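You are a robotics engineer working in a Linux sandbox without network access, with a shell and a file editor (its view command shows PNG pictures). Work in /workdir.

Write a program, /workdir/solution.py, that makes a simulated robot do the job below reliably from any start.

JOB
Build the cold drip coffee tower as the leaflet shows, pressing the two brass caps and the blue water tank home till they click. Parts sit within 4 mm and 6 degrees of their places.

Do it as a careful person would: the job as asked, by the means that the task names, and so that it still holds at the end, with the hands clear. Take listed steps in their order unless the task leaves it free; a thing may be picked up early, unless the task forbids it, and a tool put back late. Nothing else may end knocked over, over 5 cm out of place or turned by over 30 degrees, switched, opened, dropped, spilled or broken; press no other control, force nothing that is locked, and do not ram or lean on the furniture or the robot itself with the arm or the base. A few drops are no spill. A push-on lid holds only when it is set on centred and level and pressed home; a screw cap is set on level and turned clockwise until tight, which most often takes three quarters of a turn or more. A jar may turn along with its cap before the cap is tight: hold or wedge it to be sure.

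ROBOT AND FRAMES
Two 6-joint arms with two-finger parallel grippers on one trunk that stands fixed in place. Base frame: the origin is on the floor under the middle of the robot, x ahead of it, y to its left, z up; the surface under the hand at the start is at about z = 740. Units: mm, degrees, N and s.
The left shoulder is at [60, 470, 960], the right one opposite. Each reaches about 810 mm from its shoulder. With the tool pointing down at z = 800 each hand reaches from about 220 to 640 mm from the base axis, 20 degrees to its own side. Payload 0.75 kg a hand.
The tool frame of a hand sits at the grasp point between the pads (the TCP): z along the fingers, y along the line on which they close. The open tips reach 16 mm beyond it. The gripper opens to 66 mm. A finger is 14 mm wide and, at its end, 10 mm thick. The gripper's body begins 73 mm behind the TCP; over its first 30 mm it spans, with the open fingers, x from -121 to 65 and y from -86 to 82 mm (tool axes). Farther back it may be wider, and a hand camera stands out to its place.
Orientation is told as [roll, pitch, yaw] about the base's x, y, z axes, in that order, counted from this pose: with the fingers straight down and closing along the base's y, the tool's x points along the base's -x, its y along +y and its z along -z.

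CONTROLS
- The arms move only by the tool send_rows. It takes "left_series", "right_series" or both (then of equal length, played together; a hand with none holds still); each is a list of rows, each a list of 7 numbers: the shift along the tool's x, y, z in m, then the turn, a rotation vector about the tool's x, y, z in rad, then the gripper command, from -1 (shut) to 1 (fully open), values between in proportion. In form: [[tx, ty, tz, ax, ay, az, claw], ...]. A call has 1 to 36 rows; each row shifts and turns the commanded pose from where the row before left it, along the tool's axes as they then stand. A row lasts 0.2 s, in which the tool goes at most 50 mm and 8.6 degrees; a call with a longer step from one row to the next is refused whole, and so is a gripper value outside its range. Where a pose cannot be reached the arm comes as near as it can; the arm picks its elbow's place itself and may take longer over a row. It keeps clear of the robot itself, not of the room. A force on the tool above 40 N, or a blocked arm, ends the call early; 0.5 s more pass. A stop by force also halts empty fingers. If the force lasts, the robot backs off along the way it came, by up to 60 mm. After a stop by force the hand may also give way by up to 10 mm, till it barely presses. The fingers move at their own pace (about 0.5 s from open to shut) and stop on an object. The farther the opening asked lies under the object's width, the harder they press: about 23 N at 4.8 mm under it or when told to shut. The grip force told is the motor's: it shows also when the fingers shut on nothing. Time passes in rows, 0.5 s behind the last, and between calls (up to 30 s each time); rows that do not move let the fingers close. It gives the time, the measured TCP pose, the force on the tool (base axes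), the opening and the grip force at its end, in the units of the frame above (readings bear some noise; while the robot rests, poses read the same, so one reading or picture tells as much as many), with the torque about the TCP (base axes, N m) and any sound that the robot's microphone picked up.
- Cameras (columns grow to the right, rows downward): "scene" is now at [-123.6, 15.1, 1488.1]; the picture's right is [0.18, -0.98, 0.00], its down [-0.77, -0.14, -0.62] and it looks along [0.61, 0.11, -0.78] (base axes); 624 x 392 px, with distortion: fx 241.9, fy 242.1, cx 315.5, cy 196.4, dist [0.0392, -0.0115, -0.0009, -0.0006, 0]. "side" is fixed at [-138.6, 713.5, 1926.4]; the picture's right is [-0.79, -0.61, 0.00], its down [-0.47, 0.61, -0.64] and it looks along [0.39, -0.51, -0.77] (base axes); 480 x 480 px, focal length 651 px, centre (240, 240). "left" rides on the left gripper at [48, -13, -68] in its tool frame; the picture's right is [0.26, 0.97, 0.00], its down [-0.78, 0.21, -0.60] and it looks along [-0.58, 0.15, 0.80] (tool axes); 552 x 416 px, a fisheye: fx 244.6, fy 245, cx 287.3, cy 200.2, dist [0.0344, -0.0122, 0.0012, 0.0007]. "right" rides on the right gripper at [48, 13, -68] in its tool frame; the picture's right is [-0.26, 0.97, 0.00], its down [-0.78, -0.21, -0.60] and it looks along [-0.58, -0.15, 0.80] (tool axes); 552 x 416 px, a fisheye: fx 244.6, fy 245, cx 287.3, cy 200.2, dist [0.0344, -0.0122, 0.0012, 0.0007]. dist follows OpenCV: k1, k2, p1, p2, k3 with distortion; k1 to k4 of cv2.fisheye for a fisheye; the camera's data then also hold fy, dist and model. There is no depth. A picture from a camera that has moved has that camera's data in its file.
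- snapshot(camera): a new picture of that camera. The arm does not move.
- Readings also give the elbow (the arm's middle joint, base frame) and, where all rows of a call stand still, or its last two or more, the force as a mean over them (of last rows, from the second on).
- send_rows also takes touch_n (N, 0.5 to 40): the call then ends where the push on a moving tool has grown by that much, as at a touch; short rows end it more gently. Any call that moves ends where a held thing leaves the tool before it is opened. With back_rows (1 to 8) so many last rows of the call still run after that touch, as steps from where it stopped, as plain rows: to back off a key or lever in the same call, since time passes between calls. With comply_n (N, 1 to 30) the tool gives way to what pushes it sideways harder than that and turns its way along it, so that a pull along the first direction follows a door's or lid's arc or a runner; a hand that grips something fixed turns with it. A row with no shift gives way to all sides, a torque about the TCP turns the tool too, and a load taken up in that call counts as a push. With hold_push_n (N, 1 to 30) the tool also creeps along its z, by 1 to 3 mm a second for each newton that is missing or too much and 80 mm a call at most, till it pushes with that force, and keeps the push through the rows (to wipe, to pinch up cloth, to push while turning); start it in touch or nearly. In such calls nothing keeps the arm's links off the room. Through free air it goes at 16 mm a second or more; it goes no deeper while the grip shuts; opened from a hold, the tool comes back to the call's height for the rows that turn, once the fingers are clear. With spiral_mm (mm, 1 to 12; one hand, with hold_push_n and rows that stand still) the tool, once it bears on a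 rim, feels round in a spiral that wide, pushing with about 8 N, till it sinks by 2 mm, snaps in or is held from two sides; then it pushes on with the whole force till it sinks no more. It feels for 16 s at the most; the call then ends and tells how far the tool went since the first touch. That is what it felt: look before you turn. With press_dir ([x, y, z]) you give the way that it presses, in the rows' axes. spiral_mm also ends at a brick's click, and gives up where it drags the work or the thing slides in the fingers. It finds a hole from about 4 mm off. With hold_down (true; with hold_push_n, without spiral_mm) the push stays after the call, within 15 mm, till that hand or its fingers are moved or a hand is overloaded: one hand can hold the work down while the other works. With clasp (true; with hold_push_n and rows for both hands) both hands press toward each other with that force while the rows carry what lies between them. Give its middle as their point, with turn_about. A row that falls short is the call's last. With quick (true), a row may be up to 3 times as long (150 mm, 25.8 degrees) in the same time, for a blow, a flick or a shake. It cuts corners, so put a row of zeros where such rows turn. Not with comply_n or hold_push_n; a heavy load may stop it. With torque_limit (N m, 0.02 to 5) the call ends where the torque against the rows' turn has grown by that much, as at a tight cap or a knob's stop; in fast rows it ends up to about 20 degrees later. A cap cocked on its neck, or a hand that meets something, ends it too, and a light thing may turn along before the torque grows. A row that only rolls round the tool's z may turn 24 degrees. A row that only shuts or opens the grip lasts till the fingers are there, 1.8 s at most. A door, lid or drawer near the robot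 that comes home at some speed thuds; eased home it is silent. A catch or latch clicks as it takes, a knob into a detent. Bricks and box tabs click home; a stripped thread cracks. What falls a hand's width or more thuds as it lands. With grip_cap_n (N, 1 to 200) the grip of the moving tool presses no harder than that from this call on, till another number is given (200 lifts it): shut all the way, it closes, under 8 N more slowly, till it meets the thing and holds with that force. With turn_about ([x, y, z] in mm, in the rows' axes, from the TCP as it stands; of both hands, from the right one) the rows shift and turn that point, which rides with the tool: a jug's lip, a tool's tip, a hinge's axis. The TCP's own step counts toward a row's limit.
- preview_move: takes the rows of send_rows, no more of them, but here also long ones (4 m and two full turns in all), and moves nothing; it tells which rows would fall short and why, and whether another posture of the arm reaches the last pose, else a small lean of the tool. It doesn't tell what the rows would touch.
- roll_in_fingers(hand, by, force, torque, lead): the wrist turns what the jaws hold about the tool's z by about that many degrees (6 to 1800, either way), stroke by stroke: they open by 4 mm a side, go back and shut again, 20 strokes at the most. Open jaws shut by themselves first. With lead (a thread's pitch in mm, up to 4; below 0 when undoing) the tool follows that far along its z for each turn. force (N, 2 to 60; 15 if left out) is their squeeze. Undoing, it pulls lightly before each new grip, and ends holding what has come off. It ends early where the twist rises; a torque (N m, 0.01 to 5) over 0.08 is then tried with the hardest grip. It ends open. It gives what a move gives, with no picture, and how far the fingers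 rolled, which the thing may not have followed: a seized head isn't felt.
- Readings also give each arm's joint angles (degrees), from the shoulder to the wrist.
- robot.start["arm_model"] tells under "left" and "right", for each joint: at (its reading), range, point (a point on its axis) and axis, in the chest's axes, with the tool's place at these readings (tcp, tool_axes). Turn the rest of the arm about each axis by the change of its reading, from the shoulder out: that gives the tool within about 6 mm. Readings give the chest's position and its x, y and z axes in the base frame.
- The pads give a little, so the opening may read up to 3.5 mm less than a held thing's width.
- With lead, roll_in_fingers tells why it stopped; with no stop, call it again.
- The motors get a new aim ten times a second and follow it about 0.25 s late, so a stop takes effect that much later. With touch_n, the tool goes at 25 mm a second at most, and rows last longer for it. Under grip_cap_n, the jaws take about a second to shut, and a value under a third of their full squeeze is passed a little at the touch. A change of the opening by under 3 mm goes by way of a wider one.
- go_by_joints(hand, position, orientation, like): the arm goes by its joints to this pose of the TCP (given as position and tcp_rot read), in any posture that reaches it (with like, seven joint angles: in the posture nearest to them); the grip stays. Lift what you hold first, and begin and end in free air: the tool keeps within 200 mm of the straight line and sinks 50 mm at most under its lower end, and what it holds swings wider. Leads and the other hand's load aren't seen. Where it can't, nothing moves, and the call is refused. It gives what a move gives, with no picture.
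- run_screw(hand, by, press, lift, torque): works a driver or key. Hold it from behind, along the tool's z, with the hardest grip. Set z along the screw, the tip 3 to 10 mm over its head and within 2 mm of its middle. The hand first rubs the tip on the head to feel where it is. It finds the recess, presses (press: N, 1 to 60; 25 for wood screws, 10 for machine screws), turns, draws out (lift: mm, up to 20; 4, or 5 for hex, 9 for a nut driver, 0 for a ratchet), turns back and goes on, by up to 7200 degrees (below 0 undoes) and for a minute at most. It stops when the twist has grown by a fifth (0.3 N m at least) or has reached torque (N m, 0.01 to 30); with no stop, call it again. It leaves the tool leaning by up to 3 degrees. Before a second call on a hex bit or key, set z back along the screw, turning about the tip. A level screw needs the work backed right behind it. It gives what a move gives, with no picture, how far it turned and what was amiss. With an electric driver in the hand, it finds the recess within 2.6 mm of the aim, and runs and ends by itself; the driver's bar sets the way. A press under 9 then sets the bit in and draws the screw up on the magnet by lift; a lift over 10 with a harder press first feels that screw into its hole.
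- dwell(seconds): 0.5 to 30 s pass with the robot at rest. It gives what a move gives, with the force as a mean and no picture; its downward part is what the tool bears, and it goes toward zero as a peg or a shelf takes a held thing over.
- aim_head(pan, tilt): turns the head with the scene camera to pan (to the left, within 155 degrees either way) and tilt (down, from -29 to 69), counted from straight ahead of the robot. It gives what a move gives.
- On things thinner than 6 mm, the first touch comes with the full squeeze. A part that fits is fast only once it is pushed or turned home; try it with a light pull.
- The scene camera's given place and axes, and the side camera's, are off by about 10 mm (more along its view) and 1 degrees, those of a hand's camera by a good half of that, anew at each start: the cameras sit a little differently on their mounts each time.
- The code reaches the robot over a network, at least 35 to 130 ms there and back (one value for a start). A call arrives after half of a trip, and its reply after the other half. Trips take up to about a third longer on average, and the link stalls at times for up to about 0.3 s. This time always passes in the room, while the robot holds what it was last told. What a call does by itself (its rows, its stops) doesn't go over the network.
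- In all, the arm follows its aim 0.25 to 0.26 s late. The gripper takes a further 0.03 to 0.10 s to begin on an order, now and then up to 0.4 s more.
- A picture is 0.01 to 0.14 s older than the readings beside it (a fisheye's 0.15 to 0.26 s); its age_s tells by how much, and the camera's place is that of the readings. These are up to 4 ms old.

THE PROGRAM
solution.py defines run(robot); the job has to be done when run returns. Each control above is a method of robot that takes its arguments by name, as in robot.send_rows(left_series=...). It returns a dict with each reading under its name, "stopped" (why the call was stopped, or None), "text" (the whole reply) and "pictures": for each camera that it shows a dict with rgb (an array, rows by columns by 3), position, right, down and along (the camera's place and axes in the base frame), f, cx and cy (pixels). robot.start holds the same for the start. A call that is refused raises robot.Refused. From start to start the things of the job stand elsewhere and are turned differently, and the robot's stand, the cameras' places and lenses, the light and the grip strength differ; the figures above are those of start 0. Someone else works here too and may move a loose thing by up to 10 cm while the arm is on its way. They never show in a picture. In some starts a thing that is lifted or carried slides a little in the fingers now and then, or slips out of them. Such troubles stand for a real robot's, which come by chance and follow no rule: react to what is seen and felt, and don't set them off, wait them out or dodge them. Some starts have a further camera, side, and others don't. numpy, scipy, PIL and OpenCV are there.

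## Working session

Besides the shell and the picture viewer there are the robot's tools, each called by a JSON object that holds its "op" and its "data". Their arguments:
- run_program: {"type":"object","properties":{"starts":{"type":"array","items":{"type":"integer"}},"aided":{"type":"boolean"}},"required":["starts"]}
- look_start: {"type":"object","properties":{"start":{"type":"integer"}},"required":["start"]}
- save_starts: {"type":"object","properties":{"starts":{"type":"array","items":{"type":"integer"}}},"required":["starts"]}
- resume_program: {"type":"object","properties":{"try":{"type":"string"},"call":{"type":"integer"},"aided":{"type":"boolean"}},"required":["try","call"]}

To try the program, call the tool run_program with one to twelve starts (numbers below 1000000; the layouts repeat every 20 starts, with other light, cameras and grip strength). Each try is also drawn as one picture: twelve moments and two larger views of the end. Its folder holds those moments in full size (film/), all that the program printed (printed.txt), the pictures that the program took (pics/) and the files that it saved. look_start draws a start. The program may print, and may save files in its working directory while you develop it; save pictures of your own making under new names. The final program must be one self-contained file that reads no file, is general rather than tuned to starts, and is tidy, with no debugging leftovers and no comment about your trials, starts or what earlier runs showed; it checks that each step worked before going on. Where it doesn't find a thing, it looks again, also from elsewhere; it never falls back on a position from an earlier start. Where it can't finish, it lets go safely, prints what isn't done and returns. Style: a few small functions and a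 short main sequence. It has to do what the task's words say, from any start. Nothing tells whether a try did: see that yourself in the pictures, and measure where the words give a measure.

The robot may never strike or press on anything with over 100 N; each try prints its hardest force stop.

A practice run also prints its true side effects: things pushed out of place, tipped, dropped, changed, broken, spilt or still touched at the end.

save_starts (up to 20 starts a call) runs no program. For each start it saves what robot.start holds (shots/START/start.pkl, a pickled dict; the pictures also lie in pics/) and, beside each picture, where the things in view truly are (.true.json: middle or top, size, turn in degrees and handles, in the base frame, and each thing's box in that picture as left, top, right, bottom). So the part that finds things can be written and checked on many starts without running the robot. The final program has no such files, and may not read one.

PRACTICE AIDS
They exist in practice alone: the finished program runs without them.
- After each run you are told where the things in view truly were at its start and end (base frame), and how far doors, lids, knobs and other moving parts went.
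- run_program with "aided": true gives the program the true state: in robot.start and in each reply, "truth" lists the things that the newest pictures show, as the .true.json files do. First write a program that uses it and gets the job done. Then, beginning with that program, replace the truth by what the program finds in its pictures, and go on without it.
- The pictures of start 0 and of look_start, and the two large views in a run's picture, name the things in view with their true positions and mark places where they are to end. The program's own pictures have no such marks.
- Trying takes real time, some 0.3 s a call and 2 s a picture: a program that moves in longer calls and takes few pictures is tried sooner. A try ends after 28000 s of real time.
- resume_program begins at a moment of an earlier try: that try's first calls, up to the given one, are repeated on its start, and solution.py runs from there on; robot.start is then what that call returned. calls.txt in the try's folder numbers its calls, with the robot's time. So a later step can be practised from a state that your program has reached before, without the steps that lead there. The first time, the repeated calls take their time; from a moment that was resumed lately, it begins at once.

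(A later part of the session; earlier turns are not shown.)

```bash
cd /workdir; cp -r src src_046; cat src/00_head.py src/05_belief.py src/08_shapes.py src/10_arm.py
```

```text
"""Builds the cold drip coffee tower with two camera-guided arms.

Lengths are in mm and angles in radians, unless a name says degrees. Poses are 4 x 4 matrices.
"""
import re
from contextlib import suppress
from dataclasses import dataclass, replace
from functools import cache, cached_property, lru_cache
from itertools import product

import cv2
import numpy as np
from numpy.linalg import norm
from scipy.spatial import ConvexHull
from scipy.spatial.transform import Rotation

DEG = np.pi / 180
TABLE = 740.0
UP = np.array([0.0, 0.0, 1.0])
RANDOM = np.random.default_rng(0)


class Trouble(Exception):
    """A step did not work."""


# ---------------------------------------------------------------- poses

def still(shape):
    return np.zeros(shape + (4, 4)) + np.eye(4)


def turn(axis, angle):
    """Pose(s) turned about the x, y or z axis (0, 1, 2)."""
    pose, i, j = still(np.shape(angle)), (axis + 1) % 3, (axis + 2) % 3
    pose[..., i, i] = pose[..., j, j] = np.cos(angle)
    pose[..., j, i] = np.sin(angle)
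    pose[..., i, j] = -pose[..., j, i]
    return pose


def shift(x, y, z):
    """Shifted pose(s)."""
    pose = still(np.broadcast(x, y, z).shape)
    pose[..., 0, 3], pose[..., 1, 3], pose[..., 2, 3] = x, y, z
    return pose


def twist(step):
    """The pose for a shift and a rotation vector."""
    pose = shift(*step[:3])
    pose[:3, :3] = cv2.Rodrigues(np.array(step[3:6], float))[0]
    return pose


def untwist(pose):
    return np.r_[pose[:3, 3], Rotation.from_matrix(pose[:3, :3]).as_rotvec()]


def adjoint(pose):
    """Carries a small twist from a pose's own axes to its parent's."""
    axes = pose[:3, :3]
    return np.block([[axes, np.cross(pose[:3, 3], axes.T).T], [np.zeros((3, 3)), axes]])


def inverse(pose):
    return np.linalg.inv(pose)


def apply(pose, points):
    """One point, or rows of points, moved by pose(s)."""
    if np.ndim(points) == 1:
        return pose[..., :3, :3] @ points + pose[..., :3, 3]
    return (pose[..., :3, :3] @ np.swapaxes(points, -1, -2) + pose[..., :3, 3:]).swapaxes(-1, -2)


def yaw_of(pose):
    return np.arctan2(pose[1, 0], pose[0, 0])


def lean_of(pose):
    return np.arccos(np.clip(pose[2, 2], -1, 1))


def spread(mm, degrees):
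    """Standard deviations of a twist, each given as one number or three."""
    return np.r_[np.broadcast_to(mm, 3), np.broadcast_to(degrees, 3) * DEG]


TOOL_DOWN = turn(1, np.pi)
SMALL_TWISTS = np.array([twist(step) for step in 1e-4 * np.eye(7, 6)])


# ---------------------------------------------------------------- what is known, and how well

class Belief:
    """A Kalman filter over the errors of all poses and of the arms' calibration, six numbers for each."""

    def __init__(self, room=44):
        self.nudges, self.cov = [], np.zeros((6 * room, 6 * room))

    def add(self, nudge, deviations):
        """Takes on six numbers; nudge(step) corrects them."""
        slot = slice(6 * len(self.nudges), 6 * len(self.nudges) + 6)
        self.nudges.append(nudge)
        self.fade(slot, 0, np.diag(deviations))
        return slot

    def fade(self, slot, keep, doubt):
        """Keeps a share of what is known of these numbers, and adds fresh doubt (a covariance's root)."""
        self.cov[slot] *= keep
        self.cov[:, slot] *= keep
        self.cov[slot, slot] += doubt @ doubt.T

    def fuse(self, slopes, information, pull):
        """Takes in a measurement of slopes @ errors, in information form."""
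        cross = self.cov @ slopes.T
        gain = cross @ inverse(np.eye(6) + information @ slopes @ cross)
        self.cov -= gain @ information @ cross.T
        self.cov = (self.cov + self.cov.T) / 2
        for nudge, step in zip(self.nudges, (gain @ pull).reshape(-1, 6)):
            nudge(step)


class Node:
    """An uncertain pose, told from its parent's (or from the base frame)."""

    def __init__(self, belief, parent=None, local=np.eye(4), deviations=np.zeros(6)):
        self.belief, self.parent, self.local = belief, parent, local
        self.slot = belief.add(self.nudge, deviations)

    def nudge(self, step):
        self.local = self.local @ twist(step)

    def pose(self):
        return self.parent.pose() @ self.local if self.parent else self.local

    def slopes(self):
        """This pose's twist, in the base frame, for each of the belief's numbers."""
        slopes = self.parent.slopes() if self.parent else np.zeros((6, len(self.belief.cov)))
        slopes[:, self.slot] += adjoint(self.pose())
        return slopes

    def put(self, parent, pose):
        """Starts afresh at a pose in the base frame, riding on parent."""
        self.parent, self.local = parent, inverse(parent.pose()) @ pose if parent else pose
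        self.belief.fade(self.slot, 0, np.zeros((6, 6)))

    def loosen(self, deviations, about=None):
        """Adds doubt, told in the axes of a pose (if none: in level axes at the thing's own place)."""
        pose = self.pose()
        about = shift(*pose[:3, 3]) if about is None else about
        self.belief.fade(self.slot, 1, adjoint(inverse(pose) @ about) * deviations)
# ---------------------------------------------------------------- shapes

class Hull:
    """A convex solid, as the planes that bound it."""

    def __init__(self, corners):
        self.corners = np.array(corners, float)
        self.planes = np.unique(ConvexHull(self.corners).equations.round(5), axis=0).astype(np.float32)
        self.middle = (self.corners.min(0) + self.corners.max(0)) / 2

    def heights(self, points):
        """How far rows of points lie outside each plane: (planes, points)."""
        return self.planes[:, :3] @ np.float32(points).T + self.planes[:, 3:]

    @cache
    def skin(self, step):
        """Points all over the surface, at most a step apart."""
        points = []
        for face in self.corners[ConvexHull(self.corners).simplices]:
            count = int(norm(face - np.roll(face, 1, 0), axis=1).max() / step * 2) + 1
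            points += [np.array([i, j, count - i - j]) @ face / count for i in range(count + 1) for j in range(count + 1 - i)]
        points = np.vstack([self.corners, points])
        return points[np.unique(np.round(points / step), axis=0, return_index=True)[1]]

    def hides(self, points, eye, grow):
        """Which points lie behind the solid, grown by so much."""
        near, far = self.heights([eye]) - grow, self.heights(points) - grow
        share = near / np.where(near == far, 1e-9, near - far)
        enter = np.where(near > 0, np.where(far < 0, share, 2), 0).max(0)
        leave = np.where((far > 0) & (near <= 0), share, 1).min(0)
        return enter < leave


@dataclass
class Shape:
    """Solids, and the straight edges, rings (x, radius, z) and turned walls (x, r0, z0, r1, z1) that show."""
    hulls: tuple = ()
    edges: tuple = ()
    rings: tuple = ()
    walls: tuple = ()

    def __add__(self, other):
        return Shape(self.hulls + other.hulls, self.edges + other.edges, self.rings + other.rings, self.walls + other.walls)

    @cached_property
    def corners(self):
        return np.vstack([hull.corners for hull in self.hulls])

    @cached_property
    def balls(self):
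        """Middle and radius of a ball round each solid."""
        return np.array([(*hull.middle, norm(hull.corners - hull.middle, axis=1).max()) for hull in self.hulls])

    def outline(self, eye, step):
        """Points along all lines that could show from eye, and the lines' directions there."""
        lines = list(self.edges)
        for x, r0, z0, r1, z1 in self.walls:
            graze = (r0 + (r1 - r0) * (eye[2] - z0) / (z1 - z0)) / np.hypot(eye[0] - x, eye[1])
            for side in (-1, 1) if abs(graze) < 1 else ():
                angle = np.arctan2(eye[1], eye[0] - x) + side * np.arccos(graze)
                lines.append([(x + r * np.cos(angle), r * np.sin(angle), z) for r, z in ((r0, z0), (r1, z1))])
        starts, ends = np.array(lines, float).reshape(-1, 2, 3).transpose(1, 0, 2)
        line, share = divide(np.int32(norm(ends - starts, axis=1) / step))
        spans = (ends - starts)[line]
        circles = np.array(self.rings, float).reshape(-1, 3)
        ring, angle = divide(np.maximum(np.int32(2 * np.pi * circles[:, 1] / step), 4))
        (x, radius, z), cos, sin = circles[ring].T, np.cos(2 * np.pi * angle), np.sin(2 * np.pi * angle)
        return (np.vstack([starts[line] + share[:, None] * spans, np.array([x + radius * cos, radius * sin, z]).T]),
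                np.vstack([spans / norm(spans, axis=1, keepdims=True), np.array([-sin, cos, 0 * z]).T]))


def divide(counts):
    """Divides some lines into so many pieces each: the line of every piece, and how far along it its middle lies."""
    line = np.repeat(np.arange(len(counts)), counts)
    return line, (np.cumsum(counts)[line] - np.arange(len(line)) - 0.5) / counts[line]


def lathe(*profile, x=0):
    """A turned shape from its (radius, height) corners, bottom first."""
    walls = tuple((x, *a, *b) for a, b in zip(profile, profile[1:]) if b[1] > a[1])
    angles = np.arange(16) * np.pi / 8
    hulls = tuple(Hull([(x + r * np.cos(a), r * np.sin(a), z) for r, z in ((r0, z0), (r1, z1)) for a in angles])
                  for _, r0, z0, r1, z1 in walls)
    return Shape(hulls, (), tuple((x, r, z) for r, z in profile), walls)


def rings(*circles, x=0):
    return Shape(rings=tuple((x, r, z) for r, z in circles))


def prism(bottom, top):
    """The solid between two outlines with as many corners each."""
    edges = [pair for face in (bottom, top) for pair in zip(face, face[1:] + face[:1])] + list(zip(bottom, top))
    return Shape((Hull(bottom + top),), tuple(edges))


def block(xs, ys, zs):
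    corners = [(xs[0], ys[0]), (xs[1], ys[0]), (xs[1], ys[1]), (xs[0], ys[1])]
    return prism(*([(x, y, z) for x, y in corners] for z in zs))


def slab(length, width, low, high):
    return block((-length / 2, length / 2), (-width / 2, width / 2), (low, high))


# ---------------------------------------------------------------- arms

UPPER_ARM, UPPER_BEND, FOREARM, HAND = np.hypot(300, 60), np.arctan2(60, 300), 300.0, 199.75
LOWEST = np.array([-170, -98, 22, -172, 4, -172]) * DEG
HIGHEST = np.array([170, 70, 172, 172, 122, 172]) * DEG
OPEN = 66.0
FRICTION = np.array([0.18, 1.1, 0.4, 0.15, 0.26, 0.2]) * DEG
DROOP = np.array([0.0, 0.28, 0.12, 0.6, 0.4, 0.0]) * DEG  # of the motors, for each 100 mm of lever
RUN_UP = np.array([0.5, 0.6, 0.7, 1.0, 1.0, 1.0]) * DEG
STIFFNESS = np.array([60, 110, 150, 10, 37, 10])  # N m for a radian
SHOULDER = np.arange(6) == 1
COARSENESS = np.array([700, 1e5, 1e5, 45, 45, 30])  # how badly each joint serves for small sideways moves
WANDER = spread(1.5, 0.25)  # what the calibration leaves unexplained
ROW_UNITS = np.array([1e-3, 1e-3, 1e-3, 1, 1, 1])


def told_pose(position, degrees):
    """A tool's pose from its position and its roll, pitch and yaw, as the robot tells them."""
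    pose = shift(*position)
    pose[:3, :3] = Rotation.from_euler("xyz", degrees, degrees=True).as_matrix()
    return pose @ TOOL_DOWN


class Link:
    """Calls the robot's controls, passes the readings on to the arms and keeps the sounds that the replies tell of."""

    def __init__(self, robot):
        self.robot, self.start, self.arms, self.sounds = robot, robot.start, [], []

    def call(self, control, **arguments):
        try:
            reply = getattr(self.robot, control)(**arguments)
        except self.robot.Refused as refusal:
            raise Trouble(f"a move was refused: {refusal}") from None
        self.sounds += re.findall(r"snap|pop", " ".join(re.findall(r"heard:.*", reply["text"])))
        for arm in self.arms:
            arm.note(reply)
        return reply

    def clicked(self, heard):
        """Whether, after so many sounds, something has clicked home and not popped off again."""
        return self.sounds[heard:][-1:] == ["snap"]

    def picture(self, camera):
        return Picture(self.robot.snapshot(camera=camera)["pictures"][camera])


class Arm:
    """One arm: its geometry, where it truly is, and moves that allow for its joints' friction."""

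    def __init__(self, link, name, belief):
        self.link, self.name, self.belief = link, name, belief
        side = 1 if name == "right" else -1
        self.signs = np.array([side, 1, 1, side, 1, side])
        self.shoulder = np.add(link.start["chest position"], link.start["arm_model"][name]["point"][1])
        self.offset = np.zeros(6)       # true joint angles less their readings
        self.sag = np.zeros(6)          # how the links bend, for each 100 mm of lever
        self.ways = np.ones(6)          # which way each joint moved last
        self.trim = np.zeros((2, 6))    # learnt part of the command's lead, going down and going up
        self.offset_slot = belief.add(self.offset.__iadd__, np.array([2.2, 1.5, 1.5, 3.5, 2.2, 3.5]) * DEG)
        self.sag_slot = belief.add(self.sag.__iadd__, np.array([0, 0.15, 0.15, 0.2, 0.2, 0]) * DEG)
        self.hand = Node(belief, self, deviations=WANDER)
        self.grip, self.read = OPEN, np.zeros(6)
        self.note(link.start)
        self.command, self.sent, self.anchored = self.read.copy(), self.tool(self.read), False
        view = link.start["pictures"][name]
        self.picture, camera = Picture(view), shift(*view["position"])
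        camera[:3, :3] = Rotation.from_matrix(np.c_[view["right"], view["down"], view["along"]]).as_matrix()
        self.camera = Node(belief, self.hand, inverse(self.tool(self.read)) @ camera, spread(4, 0.7))

    def frames(self, q):
        """Poses of the shoulder, elbow, wrist and tool for joint angles (..., 6)."""
        q = np.moveaxis(np.asarray(q), -1, 0)
        shoulder = shift(*self.shoulder) @ turn(2, q[0]) @ turn(1, q[1])
        elbow = shoulder @ shift(60, 0, 300) @ turn(1, q[2] - np.pi / 2)
        wrist = elbow @ shift(FOREARM, 0, 0) @ turn(0, q[3]) @ turn(1, q[4])
        return shoulder, elbow, wrist, wrist @ turn(0, q[5]) @ shift(HAND, 0, 0) @ turn(1, np.pi / 2)

    def tool(self, q):
        return self.frames(q)[3]

    def jacobian(self, q):
        """Tool motion, in the tool's own axes, for each joint."""
        step = inverse(self.tool(q)) @ self.tool(q + 1e-5 * np.eye(6))
        return np.c_[step[:, :3, 3], step[:, 2, 1], step[:, 0, 2], step[:, 1, 0]].T / 1e-5

    def solve(self, hand):
        """True joint angles for hand pose(s), elbow up and wrist bent down; NaN where out of reach."""
        tool = hand @ inverse(self.hand.local)
        to = tool[..., :3, 3] - HAND * tool[..., :3, 2] - self.shoulder
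        span = norm(to, axis=-1)
        with np.errstate(invalid="ignore"):
            bend = np.arccos((span ** 2 - UPPER_ARM ** 2 - FOREARM ** 2) / (2 * UPPER_ARM * FOREARM))
        lean = np.arccos(to[..., 2] / span) - np.arctan2(FOREARM * np.sin(bend), UPPER_ARM + FOREARM * np.cos(bend))
        waist = np.arctan2(to[..., 1], to[..., 0])
        w = turn(1, np.pi / 2 - lean - bend) @ turn(2, -waist) @ tool @ turn(1, -np.pi / 2)
        roll, spin = np.arctan2(w[..., 1, 0], -w[..., 2, 0]), np.arctan2(w[..., 0, 1], w[..., 0, 2])
        pitch = np.arccos(np.clip(w[..., 0, 0], -1, 1))
        q = np.stack([waist, lean - UPPER_BEND, bend + UPPER_BEND, roll, pitch, spin], -1)
        return np.where(((q - self.offset > LOWEST) & (q - self.offset < HIGHEST)).all(-1, keepdims=True), q, np.nan)

    def levers(self, q):
        """The lever of the hand's weight about each joint, in units of 100 mm."""
        heights = (self.tool(q + 1e-5 * np.eye(7, 6)) @ [0, 0, -110, 1])[:, 2]
        return (heights[:6] - heights[6]) / 1e-3

    def bend(self, q):
        """True joint angles less their readings."""
        return self.offset - self.sag * self.levers(q)

    @property
    def q(self):
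        return self.read + self.bend(self.read)

    def pose(self):
        return self.tool(self.q)

    def jaws(self):
        return [(fingers(self.opening), self.hand.pose())]

    def body(self):
        """The shapes of the hand, the forearm and the upper arm, with their poses."""
        shoulder, elbow, _, _ = self.frames(self.q)
        return [(fingers(self.opening) + PALM, self.hand.pose()), (TUBE, elbow @ turn(1, np.pi / 2)), (TUBE, shoulder @ turn(1, UPPER_BEND))]

    def slopes(self):
        slopes = np.zeros((6, len(self.belief.cov)))
        slopes[:, self.offset_slot] = adjoint(self.pose()) @ self.jacobian(self.q)
        slopes[:, self.sag_slot] = -slopes[:, self.offset_slot] * self.levers(self.read)
        return slopes

    def note(self, reply):
        """Takes in the readings of a reply."""
        name = self.name
        q = np.radians(reply[name + "_joint angles"])[[0, 1, 3, 4, 5, 6]] * self.signs
        told, weight = told_pose(reply[name + "_position"], reply[name + "_tcp_rot"]), np.array([1 / 200] * 3 + [1] * 3)
        jacobian, miss = self.jacobian(q) * weight[:, None], untwist(inverse(self.tool(q)) @ told) * weight
        q = q + np.linalg.solve(jacobian.T @ jacobian + np.eye(6), jacobian.T @ miss)
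        moved = norm(q - self.read) / DEG
        keep = np.exp(-(moved / 60) ** 2 - min(moved, 3) / 150)
        self.hand.local = twist(keep * untwist(self.hand.local))
        self.belief.fade(self.hand.slot, keep, np.diag(np.sqrt(1 - keep ** 2) * WANDER))
        self.read, self.opening, self.force = q, reply[name + "_opening"], np.array(reply[name + "_force"])

    def reading(self, q):
        """What the joints read at these true angles."""
        return q - self.bend(q - self.offset)

    def aim(self, q, ways):
        """The command that brings the joints to these true angles, moving those ways."""
        read = self.reading(q)
        return read + DROOP * self.levers(read) + ways * FRICTION + (1 - ways) / 2 * self.trim[0] + (1 + ways) / 2 * self.trim[1]

    def anchor(self):
        """Gives the motors a known aim close to where they stand. That may be refused near the other arm."""
        self.command, self.anchored = np.clip(self.read + DROOP * self.levers(self.read), LOWEST, HIGHEST), False
        self.sent, like = self.tool(self.command), np.degrees(self.command * self.signs)
        position = self.sent[:3, 3].round(1)
        orientation = Rotation.from_matrix((self.sent @ TOOL_DOWN)[:3, :3]).as_euler("xyz", degrees=True).round(1)
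        with suppress(Trouble):
            self.link.call("go_by_joints", hand=self.name, position=position.tolist(), orientation=orientation.tolist(),
                           like=np.insert(like, 2, 0).tolist())
            self.sent, self.anchored = told_pose(position, orientation), True

    def row(self, pose):
        """The row that takes the motors' aim on to a pose. Rows count to four decimals; the next one makes up the rest."""
        row = (untwist(inverse(self.sent) @ pose) * ROW_UNITS).round(4)
        self.sent = self.sent @ twist(row / ROW_UNITS)
        return [*row, 2 * self.grip / OPEN - 1]

    def send(self, commands):
        """Plays commanded joint angles as rows."""
        rows = []
        for command in commands:
            poses = self.tool(np.linspace(self.command, command, 11))
            steps = np.array([untwist(step) for step in inverse(poses[:-1]) @ poses[1:]])
            count = int(max(norm(steps[:, :3], axis=1).max() / 4.2, norm(steps[:, 3:], axis=1).max() / (0.75 * DEG))) + 1
            rows += [self.row(pose) for pose in self.tool(np.linspace(self.command, command, count + 1)[1:])]
            self.command = command
        for first in range(0, len(rows), 36):
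            reply = self.link.call("send_rows", **{self.name + "_series": rows[first:first + 36]})
            if reply["stopped"] or "out of reach" in reply["text"]:
                self.anchor()
                raise Trouble(reply["stopped"] or "the hand fell short")

    def follow(self, path, joints=True):
        """Moves some joints through true angles, one a row, leading each by its friction."""
        here, commands = self.q, []
        for q in path:
            moving = np.abs(q - here) > 0.04 * DEG
            ways = np.where(moving, np.sign(q - here), self.ways)
            if (ways != self.ways)[1:3].any():
                commands.append(self.aim(here, 0.9 * ways + 0.1 * self.ways))
            here, self.ways = np.where(moving, q, here), ways
            commands.append(self.aim(here, ways))
        self.send(np.where(joints, commands, self.command))

    def swing(self, angle):
        """Turns the shoulder alone, so that the hand keeps to its arc however the joint sticks and slips."""
        angles = np.linspace(0, angle, int(abs(angle) / (0.3 * DEG)) + 2)[1:]
        self.follow(self.q + np.outer(angles, SHOULDER), SHOULDER)

    def nudge(self, points, moves):
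        """Moves points that ride on the hand a little sideways, mainly by the wrist."""
        moved = apply(self.tool(self.q + 1e-5 * np.eye(7, 6)) @ inverse(self.pose()), points)[..., :2].reshape(7, -1)
        slopes = (moved[:6] - moved[6]).T / 1e-5
        step = np.linalg.solve(slopes.T @ slopes + np.diag(COARSENESS ** 2), slopes.T @ moves[:, :2].ravel())
        joints = np.abs(step * slopes).max(0) > 0.22
        self.arrive(self.q + step * joints, self.ways, [], joints)
        self.ease(joints)

    def line(self, goal, step):
        """Joint angles along the straight line from the hand to a pose."""
        start = self.hand.pose()
        whole = untwist(inverse(start) @ goal)
        count = int(max(norm(whole[:3]), 100 * norm(whole[3:])) / step) + 1
        path = self.solve(np.array([start @ twist(whole * (k + 1) / count) for k in range(count)]))
        if np.isnan(path).any():
            raise Trouble("the way is out of reach")
        return path

    def poise(self, pose, onward, path=()):
        """Comes to a pose with every joint already moving the way that it must go on."""
        q, further = self.solve(pose), self.solve(onward)
        if np.isnan(q + further).any():
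            raise Trouble("the place is out of reach")
        self.arrive(q, np.where(np.abs(further - q) > 0.15 * DEG, np.sign(further - q), self.ways), path)

    def arrive(self, q, ways, path, joints=True):
        """Ends a path at these true angles, after a short run-up those ways."""
        back = q - ways * RUN_UP * joints
        self.follow([*path, back, back, (back + q) / 2, q, q], joints)
        self.learn(q, joints)

    def learn(self, q, joints=True):
        """Corrects the commands' lead by what the joints have missed these true angles."""
        miss = np.clip(self.reading(q) - self.read, -DEG / 2, DEG / 2)
        self.trim[(self.ways > 0).astype(int), np.arange(6)] += 0.5 * miss * joints

    def lift(self, kind):
        """Takes the hand straight up or, at the end of its reach, up on the shoulder's arc."""
        ends = np.array([self.hand.pose(), raised(kind, self.hand.pose())])
        if np.isnan(self.solve(ends)).any():
            self.swing(-np.ptp(ends[:, 2, 3]) / norm(ends[0, :2, 3] - self.shoulder[:2]))
        else:
            self.follow(self.line(ends[1], 6))

    def ease(self, joints=True):
        """Takes back the lead by which some joints were moved, so that their friction holds them still."""
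        self.send([self.command - self.ways * FRICTION * joints])

    def relax(self):
        """Takes any push off the hand."""
        self.send([self.read + DROOP * self.levers(self.read)])

    def set_grip(self, opening):
        self.grip = opening
        self.send([self.command])

    def lean_on(self, force, rows=4):
        """Commands that raise the push at the hand, by a force in the base frame, without moving it aside."""
        torques = self.jacobian(self.q)[:3].T @ self.pose()[:3, :3].T @ force / 1000
        return list(np.linspace(self.command, self.command + torques / STIFFNESS, rows + 1)[1:])
```

```bash
cd /workdir; cat src/15_kinds.py src/20_picture.py
```

```text
# ---------------------------------------------------------------- the things on the table

@lru_cache(8)
def fingers(opening):
    """Both fingers, in the tool's axes."""
    shape = Shape()
    for side in (1, -1):
        tip, waist, knuckle, root = (
            [(x, side * (opening / 2 + y), z) for x, y in ((far, inner), (near, inner), (near, outer), (far, outer))]
            for far, near, inner, outer, z in ((-3, 7, 0, 1.6, 16), (-14, 13.4, 3.15, 15.9, -16),
                                               (-20, 24, 4.5, 23, -33), (-33, 24, 6, 30, -72)))
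        edges = ((tip[0], tip[1]), *list(zip(tip, waist))[:3])
        shape += Shape((Hull(tip + waist), Hull(waist + knuckle + root)), edges)
    return shape


PALM = (block((-25, 25), (-86, 86), (-107, -73)) + block((25, 66), (-35, 35), (-102, -66))
        + block((-125, -25), (-30, 30), (-140, -95)) + lathe((38, -235), (38, -107)))
TUBE = lathe((38, 0), (38, 330))


def hand_skin():
    """Points on the hand, and by how much of the opening each moves along y."""
    finger = [[(x, y, z) for x in xs for y in ys] for xs, ys, z in (
        ((-6, 8), (0, 8), 16), ((-14, 14), (2, 16), -16), ((-20, 24), (4, 23), -33), ((-33, 24), (6, 30), -72))]
    finger = np.vstack([Hull(low + high).skin(step) for low, high, step in zip(finger, finger[1:], (6, 9, 11))])
    body = np.vstack([hull.skin(14) for hull in PALM.hulls])
    return np.vstack([finger, finger * [1, -1, 1], body]), np.repeat([0.5, -0.5, 0], [len(finger), len(finger), len(body)])


HAND_SKIN, HAND_SPREAD = hand_skin()
FOREARM_SKIN = apply(turn(1, np.pi / 2), TUBE.hulls[0].skin(20))


@dataclass(eq=False)
class Kind:
    """A kind of thing: how it looks, and how it is handled."""
    name: str
    shape: Shape
    tint: tuple             # logs of red to green, blue to green and green, against the table's; and their spread
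    width: float = 0        # between the fingers
    pinch: float = 0        # height of the grip
    depth: float = 8        # how far the fingertips pass that height
    entry: float = 0        # how deep it goes into its place
    tilt: float = 70        # the most between the hand and the thing's axis, in degrees
    lifts: tuple = (0,)     # heights above the table at which it may be found
    round: bool = True
    clear: bool = False

    def __post_init__(self):
        self.corners = self.shape.corners
        self.height, self.size = self.corners[:, 2].max(), int(np.ptp(self.corners, axis=0).max())
        self.middle = (self.corners.min(0) + self.corners.max(0)) / 2
        self.barrel = max(self.shape.walls, key=lambda wall: wall[1] + wall[3])[1:] if self.round else None
        self.faint = 0.22 if self.clear else 0.32  # the least edge support for taking it as found


def shelf(hole):
    return slab(180, 56, 0, 9) + rings((5.5, 9), x=72) + rings((5.5, 9), x=-72) + rings((hole, 9))


def marks(radius, *heights):
    return rings(*((radius + 0.1, z + side) for z in heights for side in (-0.6, 0.6)))


DARK = ((0.28, -0.18, -0.8), (0.06, 0.08, 0.22))
PALE = ((0.14, -0.28, 0.0), (0.04, 0.06, 0.17))
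BRASS = ((0.23, -0.72, -0.18), (0.06, 0.17, 0.35))
WHITE = ((0.0, -0.01, 0.38), (0.03, 0.03, 0.13))
STEEL = ((0.0, 0.02, 0.0), (0.03, 0.03, 0.5))
GLASS = ((-0.01, 0.01, 0.06), (0.03, 0.03, 0.15))
AMBER = ((0.17, -0.16, -0.1), (0.06, 0.08, 0.15))
BLUE = ((-0.14, 0.11, 0.0), (0.05, 0.04, 0.15))
PRINT = ((0.03, -0.04, 0.15), (0.06, 0.08, 0.35))

PIN = ((4.4, 20), (4.4, 37.7))
BASE = Kind("base", slab(200, 110, 4, 8.5) + slab(194.6, 104.6, 8.5, 20) + lathe(*PIN, x=72) + lathe(*PIN, x=-72)
            + lathe((34, 20), (34, 26.6)) + rings((30.1, 26.6)), DARK, lifts=(4,), round=False)
BEAKER = Kind("beaker", lathe((28, 0), (28, 70)) + rings((25.7, 70)) + marks(28, 25, 45, 65.1), GLASS, 56, 52, 10, 7, clear=True)
DARK_POST = Kind("dark post", lathe((10.4, 0), (10.4, 92), (4.6, 92), (4.6, 117), (3.3, 119)), DARK,
                 21, 70, 12, 18, 85, (0, 12))
PALE_POST = Kind("pale post", lathe((10.4, 0), (10.4, 80), (4.6, 80), (4.6, 89), (3.45, 89), (3.45, 98.5), (2.1, 100)), PALE,
                 21, 60, 12, 18, 85, (0, 12))
DARK_SHELF = Kind("dark shelf", shelf(18.5), DARK, 56, 4.5, 7, 27, lifts=(0, 14), round=False)
PALE_SHELF = Kind("pale shelf", shelf(10.5), PALE, 56, 4.5, 7, 20, lifts=(0, 14), round=False)
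FUNNEL = Kind("funnel", lathe((15.8, 0), (17.7, 2.6), (17.7, 18), (26, 18), (26, 60)) + rings((22.6, 60)), AMBER,
              52, 45, 10, 18, clear=True)
FILTER = Kind("filter", lathe((21.5, 0), (21.5, 2.5), (2.9, 2.5), (2.9, 15), (5.9, 15), (5.9, 26.4), (4.8, 28)), STEEL,
              12, 23, 5.5, 16, 30)
DISH = Kind("dish", lathe((20.7, 0), (21.8, 2), (21.8, 7), (27.5, 7), (27.5, 17)), WHITE, 55, 13, 6, 7)
CAP = Kind("cap", lathe((11, 0), (11, 12), (9.6, 16.3), (4.8, 20)), BRASS, 22, 10.5, 5, 11)
NOZZLE = Kind("nozzle", lathe((1.8, 0), (1.8, 8.5), (9.4, 8.5), (9.4, 18.5), (17.6, 18.5), (17.6, 34)) + rings((11.2, 34)), BRASS,
              36, 28, 6, 10)
TANK = Kind("tank", lathe((9, 0), (9, 11.5), (24.5, 11.5), (29, 19), (29, 72)) + rings((26.4, 72)) + marks(29, 36.2, 56.2), BLUE,
            58, 50, 10, 12, clear=True)
LID = Kind("lid", lathe((22.7, 0), (22.7, 7.8), (29, 7.8), (29, 12.8), (8.4, 12.8), (8.4, 24.2), (7.2, 26)), DARK, 17.5, 21, 5, 8)
EASEL = prism([(-214, 0, 0), (214, 0, 0), (214, 143, 260), (-214, 143, 260)], [(-214, 160, 0), (214, 160, 0), (214, 150, 260), (-214, 150, 260)])
LEAFLET = Kind("leaflet", Shape(EASEL.hulls, EASEL.edges[:4]), PRINT, round=False)
STAND = Kind("stand", slab(171, 60, 0, 22.5), WHITE, round=False)
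RACK = Kind("rack", slab(230, 50, 0, 12), WHITE, round=False)
RAILS = Kind("rails", block((-52, -38), (-86, 86), (0, 14)) + block((38, 52), (-86, 86), (0, 14)) + slab(76, 14, 0, 9),
             ((0.19, -0.27, -0.3), (0.05, 0.07, 0.25)), round=False)

FIXTURES = [LEAFLET, STAND, RACK, RAILS]
PARTS = [LEAFLET, DARK_SHELF, PALE_SHELF, RAILS, STAND, DARK_POST, DARK_POST, PALE_POST, PALE_POST, RACK,
         DISH, LID, NOZZLE, CAP, CAP, FUNNEL, TANK, FILTER, BEAKER]
# ---------------------------------------------------------------- pictures

class Picture:
    """A hand camera's fisheye picture, with its edges. Pixels and directions in it are complex numbers."""

    def __init__(self, data):
        angles = np.linspace(0.01, 1.3, 40)
        radii, flat = angles * np.polyval([*data["dist"][::-1], 1], angles ** 2), np.tan(angles / 2)
        self.lens = np.float32(np.polyfit(flat ** 2, radii / flat, 4))
        self.f, self.fy, self.centre = float(data["f"]), float(data["fy"]), complex(data["cx"], data["cy"])
        self.rgb, self.grains = data["rgb"], {}

    @lru_cache(2)
    def tones(self):
        """Brightness and two colour contrasts, and the light that an edge's steepness is told against."""
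        tones = cv2.GaussianBlur(np.float32(self.rgb), (0, 0), 0.7) @ np.float32([[0.33, 0.8, -0.4], [0.34, 0, 0.8], [0.33, -0.8, -0.4]])
        return tones, cv2.GaussianBlur(tones[..., 0], (0, 0), 2) + 25

    def grain(self, blur=0):
        """For each pixel, the normal of the edge there with its angle doubled, up to 127 long."""
        if blur and blur not in self.grains:
            self.grains[blur] = np.int8(cv2.GaussianBlur(np.float32(self.grain()), (0, 0), blur).round())
        elif blur not in self.grains:
            tones, light = self.tones()
            doubled = (cv2.Sobel(tones, -1, 1, 0) + 1j * cv2.Sobel(tones, -1, 0, 1)) ** 2 @ np.complex64([1 / 64] * 3)
            self.grains[0] = np.int8(pairs(127 * doubled / (abs(doubled) + (0.02 * light) ** 2)).round())
        return self.grains[blur]

    def project(self, points):
        """Pixels for points in the camera's axes."""
        x, y, z = np.moveaxis(points, -1, 0)
        far = np.sqrt(x * x + y * y + z * z) + 1e-4
        scale = np.polyval(self.lens, np.minimum((far - z) / (far + z), 0.6)) / (far + z)
        return x * scale * self.f + 1j * (y * scale * self.fy) + self.centre

    def shows(self, pixels):
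        height, width, _ = self.rgb.shape
        return (abs(pixels - self.centre) < 265) & (abs(pixels.real - width / 2) < width / 2 - 5) & (abs(pixels.imag - height / 2) < height / 2 - 5)

    def lines(self, points, ways):
        """Pixels for points on lines, and the lines' normals there."""
        pixels = self.project(points)
        along = self.project(points + 0.2 * ways) - pixels
        return pixels, along * (1j / (abs(along) + 1e-9))

    def support(self, pixels, normals, blur=0):
        """From -1 to 1: whether an edge with such a normal passes each pixel."""
        grain, doubled = pick(self.grain(blur), pixels), normals * normals / 127
        return grain[..., 0] * doubled.real + grain[..., 1] * doubled.imag

    def nearest_edges(self, pixels, normals, reach):
        """How far along each normal the best edge lies, and how clear it is (0 to 1)."""
        (tones, light), offsets = self.tones(), np.arange(-reach - 2, reach + 2.1, 0.5)
        tones = sum(pick(tones, pixels[:, None] + (offsets + 1j * k) * normals[:, None], cv2.INTER_LINEAR) for k in (-1.2, 0, 1.2))
        steep = norm(tones[:, 4:] - tones[:, :-4], axis=-1) / 6 / pick(light, pixels)[:, None]
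        before, at, after, offsets = steep[:, :-2], steep[:, 1:-1], steep[:, 2:], offsets[3:-3]
        peaks = at * ((at > before) & (at >= after))
        best = np.arange(len(pixels)), np.argmax(peaks / (peaks + 0.05) * np.exp(-0.8 * (offsets / reach) ** 2), 1)
        between = (before - after)[best] / np.minimum((before - 2 * at + after)[best], -1e-9)
        return offsets[best[1]] + np.clip(between, -1, 1) / 4, peaks[best] ** 2 / (peaks[best] ** 2 + 0.015 ** 2)


def pairs(numbers):
    return np.ascontiguousarray(numbers, np.complex64)[..., None].view(np.float32)


def pick(image, pixels, how=cv2.INTER_NEAREST):
    values = cv2.remap(image, pairs(np.atleast_2d(pixels)), None, how, borderMode=cv2.BORDER_REPLICATE)
    return values.reshape(pixels.shape + image.shape[2:])


def hidden(points, eye, shape, grow):
    """Which points the shape hides from eye, all in its own axes."""
    rays, to, covered = points - eye, shape.balls[:, :3] - eye, np.zeros(len(points), bool)
    near = (to ** 2).sum(1) - np.maximum(rays @ to.T, 0) ** 2 / (rays ** 2).sum(1, keepdims=True) < (shape.balls[:, 3] + 3) ** 2
    for k in np.flatnonzero(near.any(0)):
        covered[near[:, k]] |= shape.hulls[k].hides(points[near[:, k]], eye, grow)
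    return covered


def visible_outline(picture, shape, pose, screens):
    """The shape's outline, less what it and the screens hide. Poses are told from the camera."""
    eye = inverse(pose)[:3, 3]
    points, ways = shape.outline(eye, 3 * norm(shape.balls[:, :3] - eye, axis=1).mean() / picture.f)
    keep = picture.shows(picture.project(apply(pose, points))) & ~hidden(points, eye, shape, -0.2)
    for screen, place in screens if keep.any() else ():
        back = inverse(place)
        keep[keep] = ~hidden(apply(back @ pose, points[keep]), back[:3, 3], screen, 1.0)
    return points[keep], ways[keep]


def pixel_slopes(picture, pose, points):
    """How the points' pixels move with each of the six twists of the pose."""
    moved = picture.project(apply(pose @ SMALL_TWISTS, points))
    return (moved[:6] - moved[6]).T / 1e-4


@dataclass
class Fit:
    """A shape's pose as fitted in a picture, how much of its outline bears it out, and what that tells."""
    pose: np.ndarray = None
    support: float = 0.0
    count: int = 0
    information: np.ndarray = None
    pull: np.ndarray = None

    @property
    def good(self):
        return self.support > 0.35 and self.count > 20

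    @property
    def evidence(self):
        return (self.support - 0.2) * self.count


def roughly_align(picture, shape, pose, cov, screens, reach):
    """Tries many poses within cov, up to some pixels away. Returns the one best borne out by edges, and its outline."""
    while True:
        outline = visible_outline(picture, shape, pose, screens)
        if len(outline[0]) < 12:
            return pose, outline
        some = RANDOM.permutation(len(outline[0]))[:160]
        points, ways = outline[0][some], outline[1][some]
        pixels, normals = picture.lines(apply(pose, points), ways @ pose[:3, :3].T)
        slopes = pixel_slopes(picture, pose, points)
        leash = (slopes.conj().T @ slopes).real / len(points) / reach ** 2
        near = cov @ inverse(np.eye(6) + leash @ cov)
        sizes, axes = np.linalg.eigh((near + near.T) / 2)
        root = axes * np.sqrt(np.maximum(sizes, 0))
        swings = np.sqrt(np.maximum(np.linalg.eigvalsh(root.T @ leash @ root), 0)) * reach
        if swings.max() < 0.6:
            return pose, outline
        blur = int(np.clip(round(swings.max() / 4), 0, 4))
        draws = np.float32(RANDOM.normal(size=(int(min(np.prod(1 + 2.5 * swings / (1 + blur)) * 8, 5000)), 6))) * 1.3
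        draws[0] = 0
        scores = picture.support(np.complex64(pixels) + draws @ np.complex64(slopes @ root).T, np.complex64(normals), blur).mean(1)
        best = np.argmax(scores * np.exp(-0.01 * (draws ** 2).sum(1)))
        pose, reach = pose @ twist(root @ draws[best]), min(reach, swings.max()) / 2.5


def outline_bias(pose, points):
    """Covariance of the error that blur and an inexact shape leave in a fitted pose, however many points are used."""
    middle = points.mean(0)
    ray, size = middle - inverse(pose)[:3, 3], norm(points - middle, axis=1).mean()
    blur = 0.1 + 0.001 * norm(ray)
    root = np.c_[adjoint(shift(*middle)) * spread(blur, 3 * blur / size / DEG), np.r_[ray * 2 * blur / size, 0, 0, 0]]
    return root @ root.T


def track(picture, shape, expected, cov, screens, guess=None, reach=12):
    """Fits a shape's outline to the picture's edges, near a pose that is expected with covariance cov."""
    pose, (points, ways) = roughly_align(picture, shape, expected if guess is None else guess, cov, screens, reach)
    if len(points) < 12:
        return Fit(pose)
    for band in (3, 2.5, 2, 1.5):
        pixels, normals = picture.lines(apply(pose, points), ways @ pose[:3, :3].T)
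        offsets, clarity = picture.nearest_edges(pixels, normals, band)
        slopes = (pixel_slopes(picture, pose, points) * normals.conj()[:, None]).real
        step = untwist(inverse(expected) @ pose)
        offsets = offsets + slopes @ step
        variance = 0.4 ** 2 + (0.25 * picture.f / norm(apply(pose, points), axis=1)) ** 2
        for _ in range(4):
            weights = clarity / (1 + ((offsets - slopes @ step) / (0.4 * band)) ** 2)
            trust = weights / variance / (1 + weights.sum() / 30)
            information, pull = slopes.T @ (trust[:, None] * slopes), slopes.T @ (trust * offsets)
            step = cov @ np.linalg.solve(np.eye(6) + information @ cov, pull)
        pose = expected @ twist(step)
    pixels, normals = picture.lines(apply(pose, points), ways @ pose[:3, :3].T)
    discount = inverse(np.eye(6) + information @ outline_bias(pose, points))
    return Fit(pose, picture.support(pixels, normals).mean(), len(points), discount @ information, discount @ pull)
```

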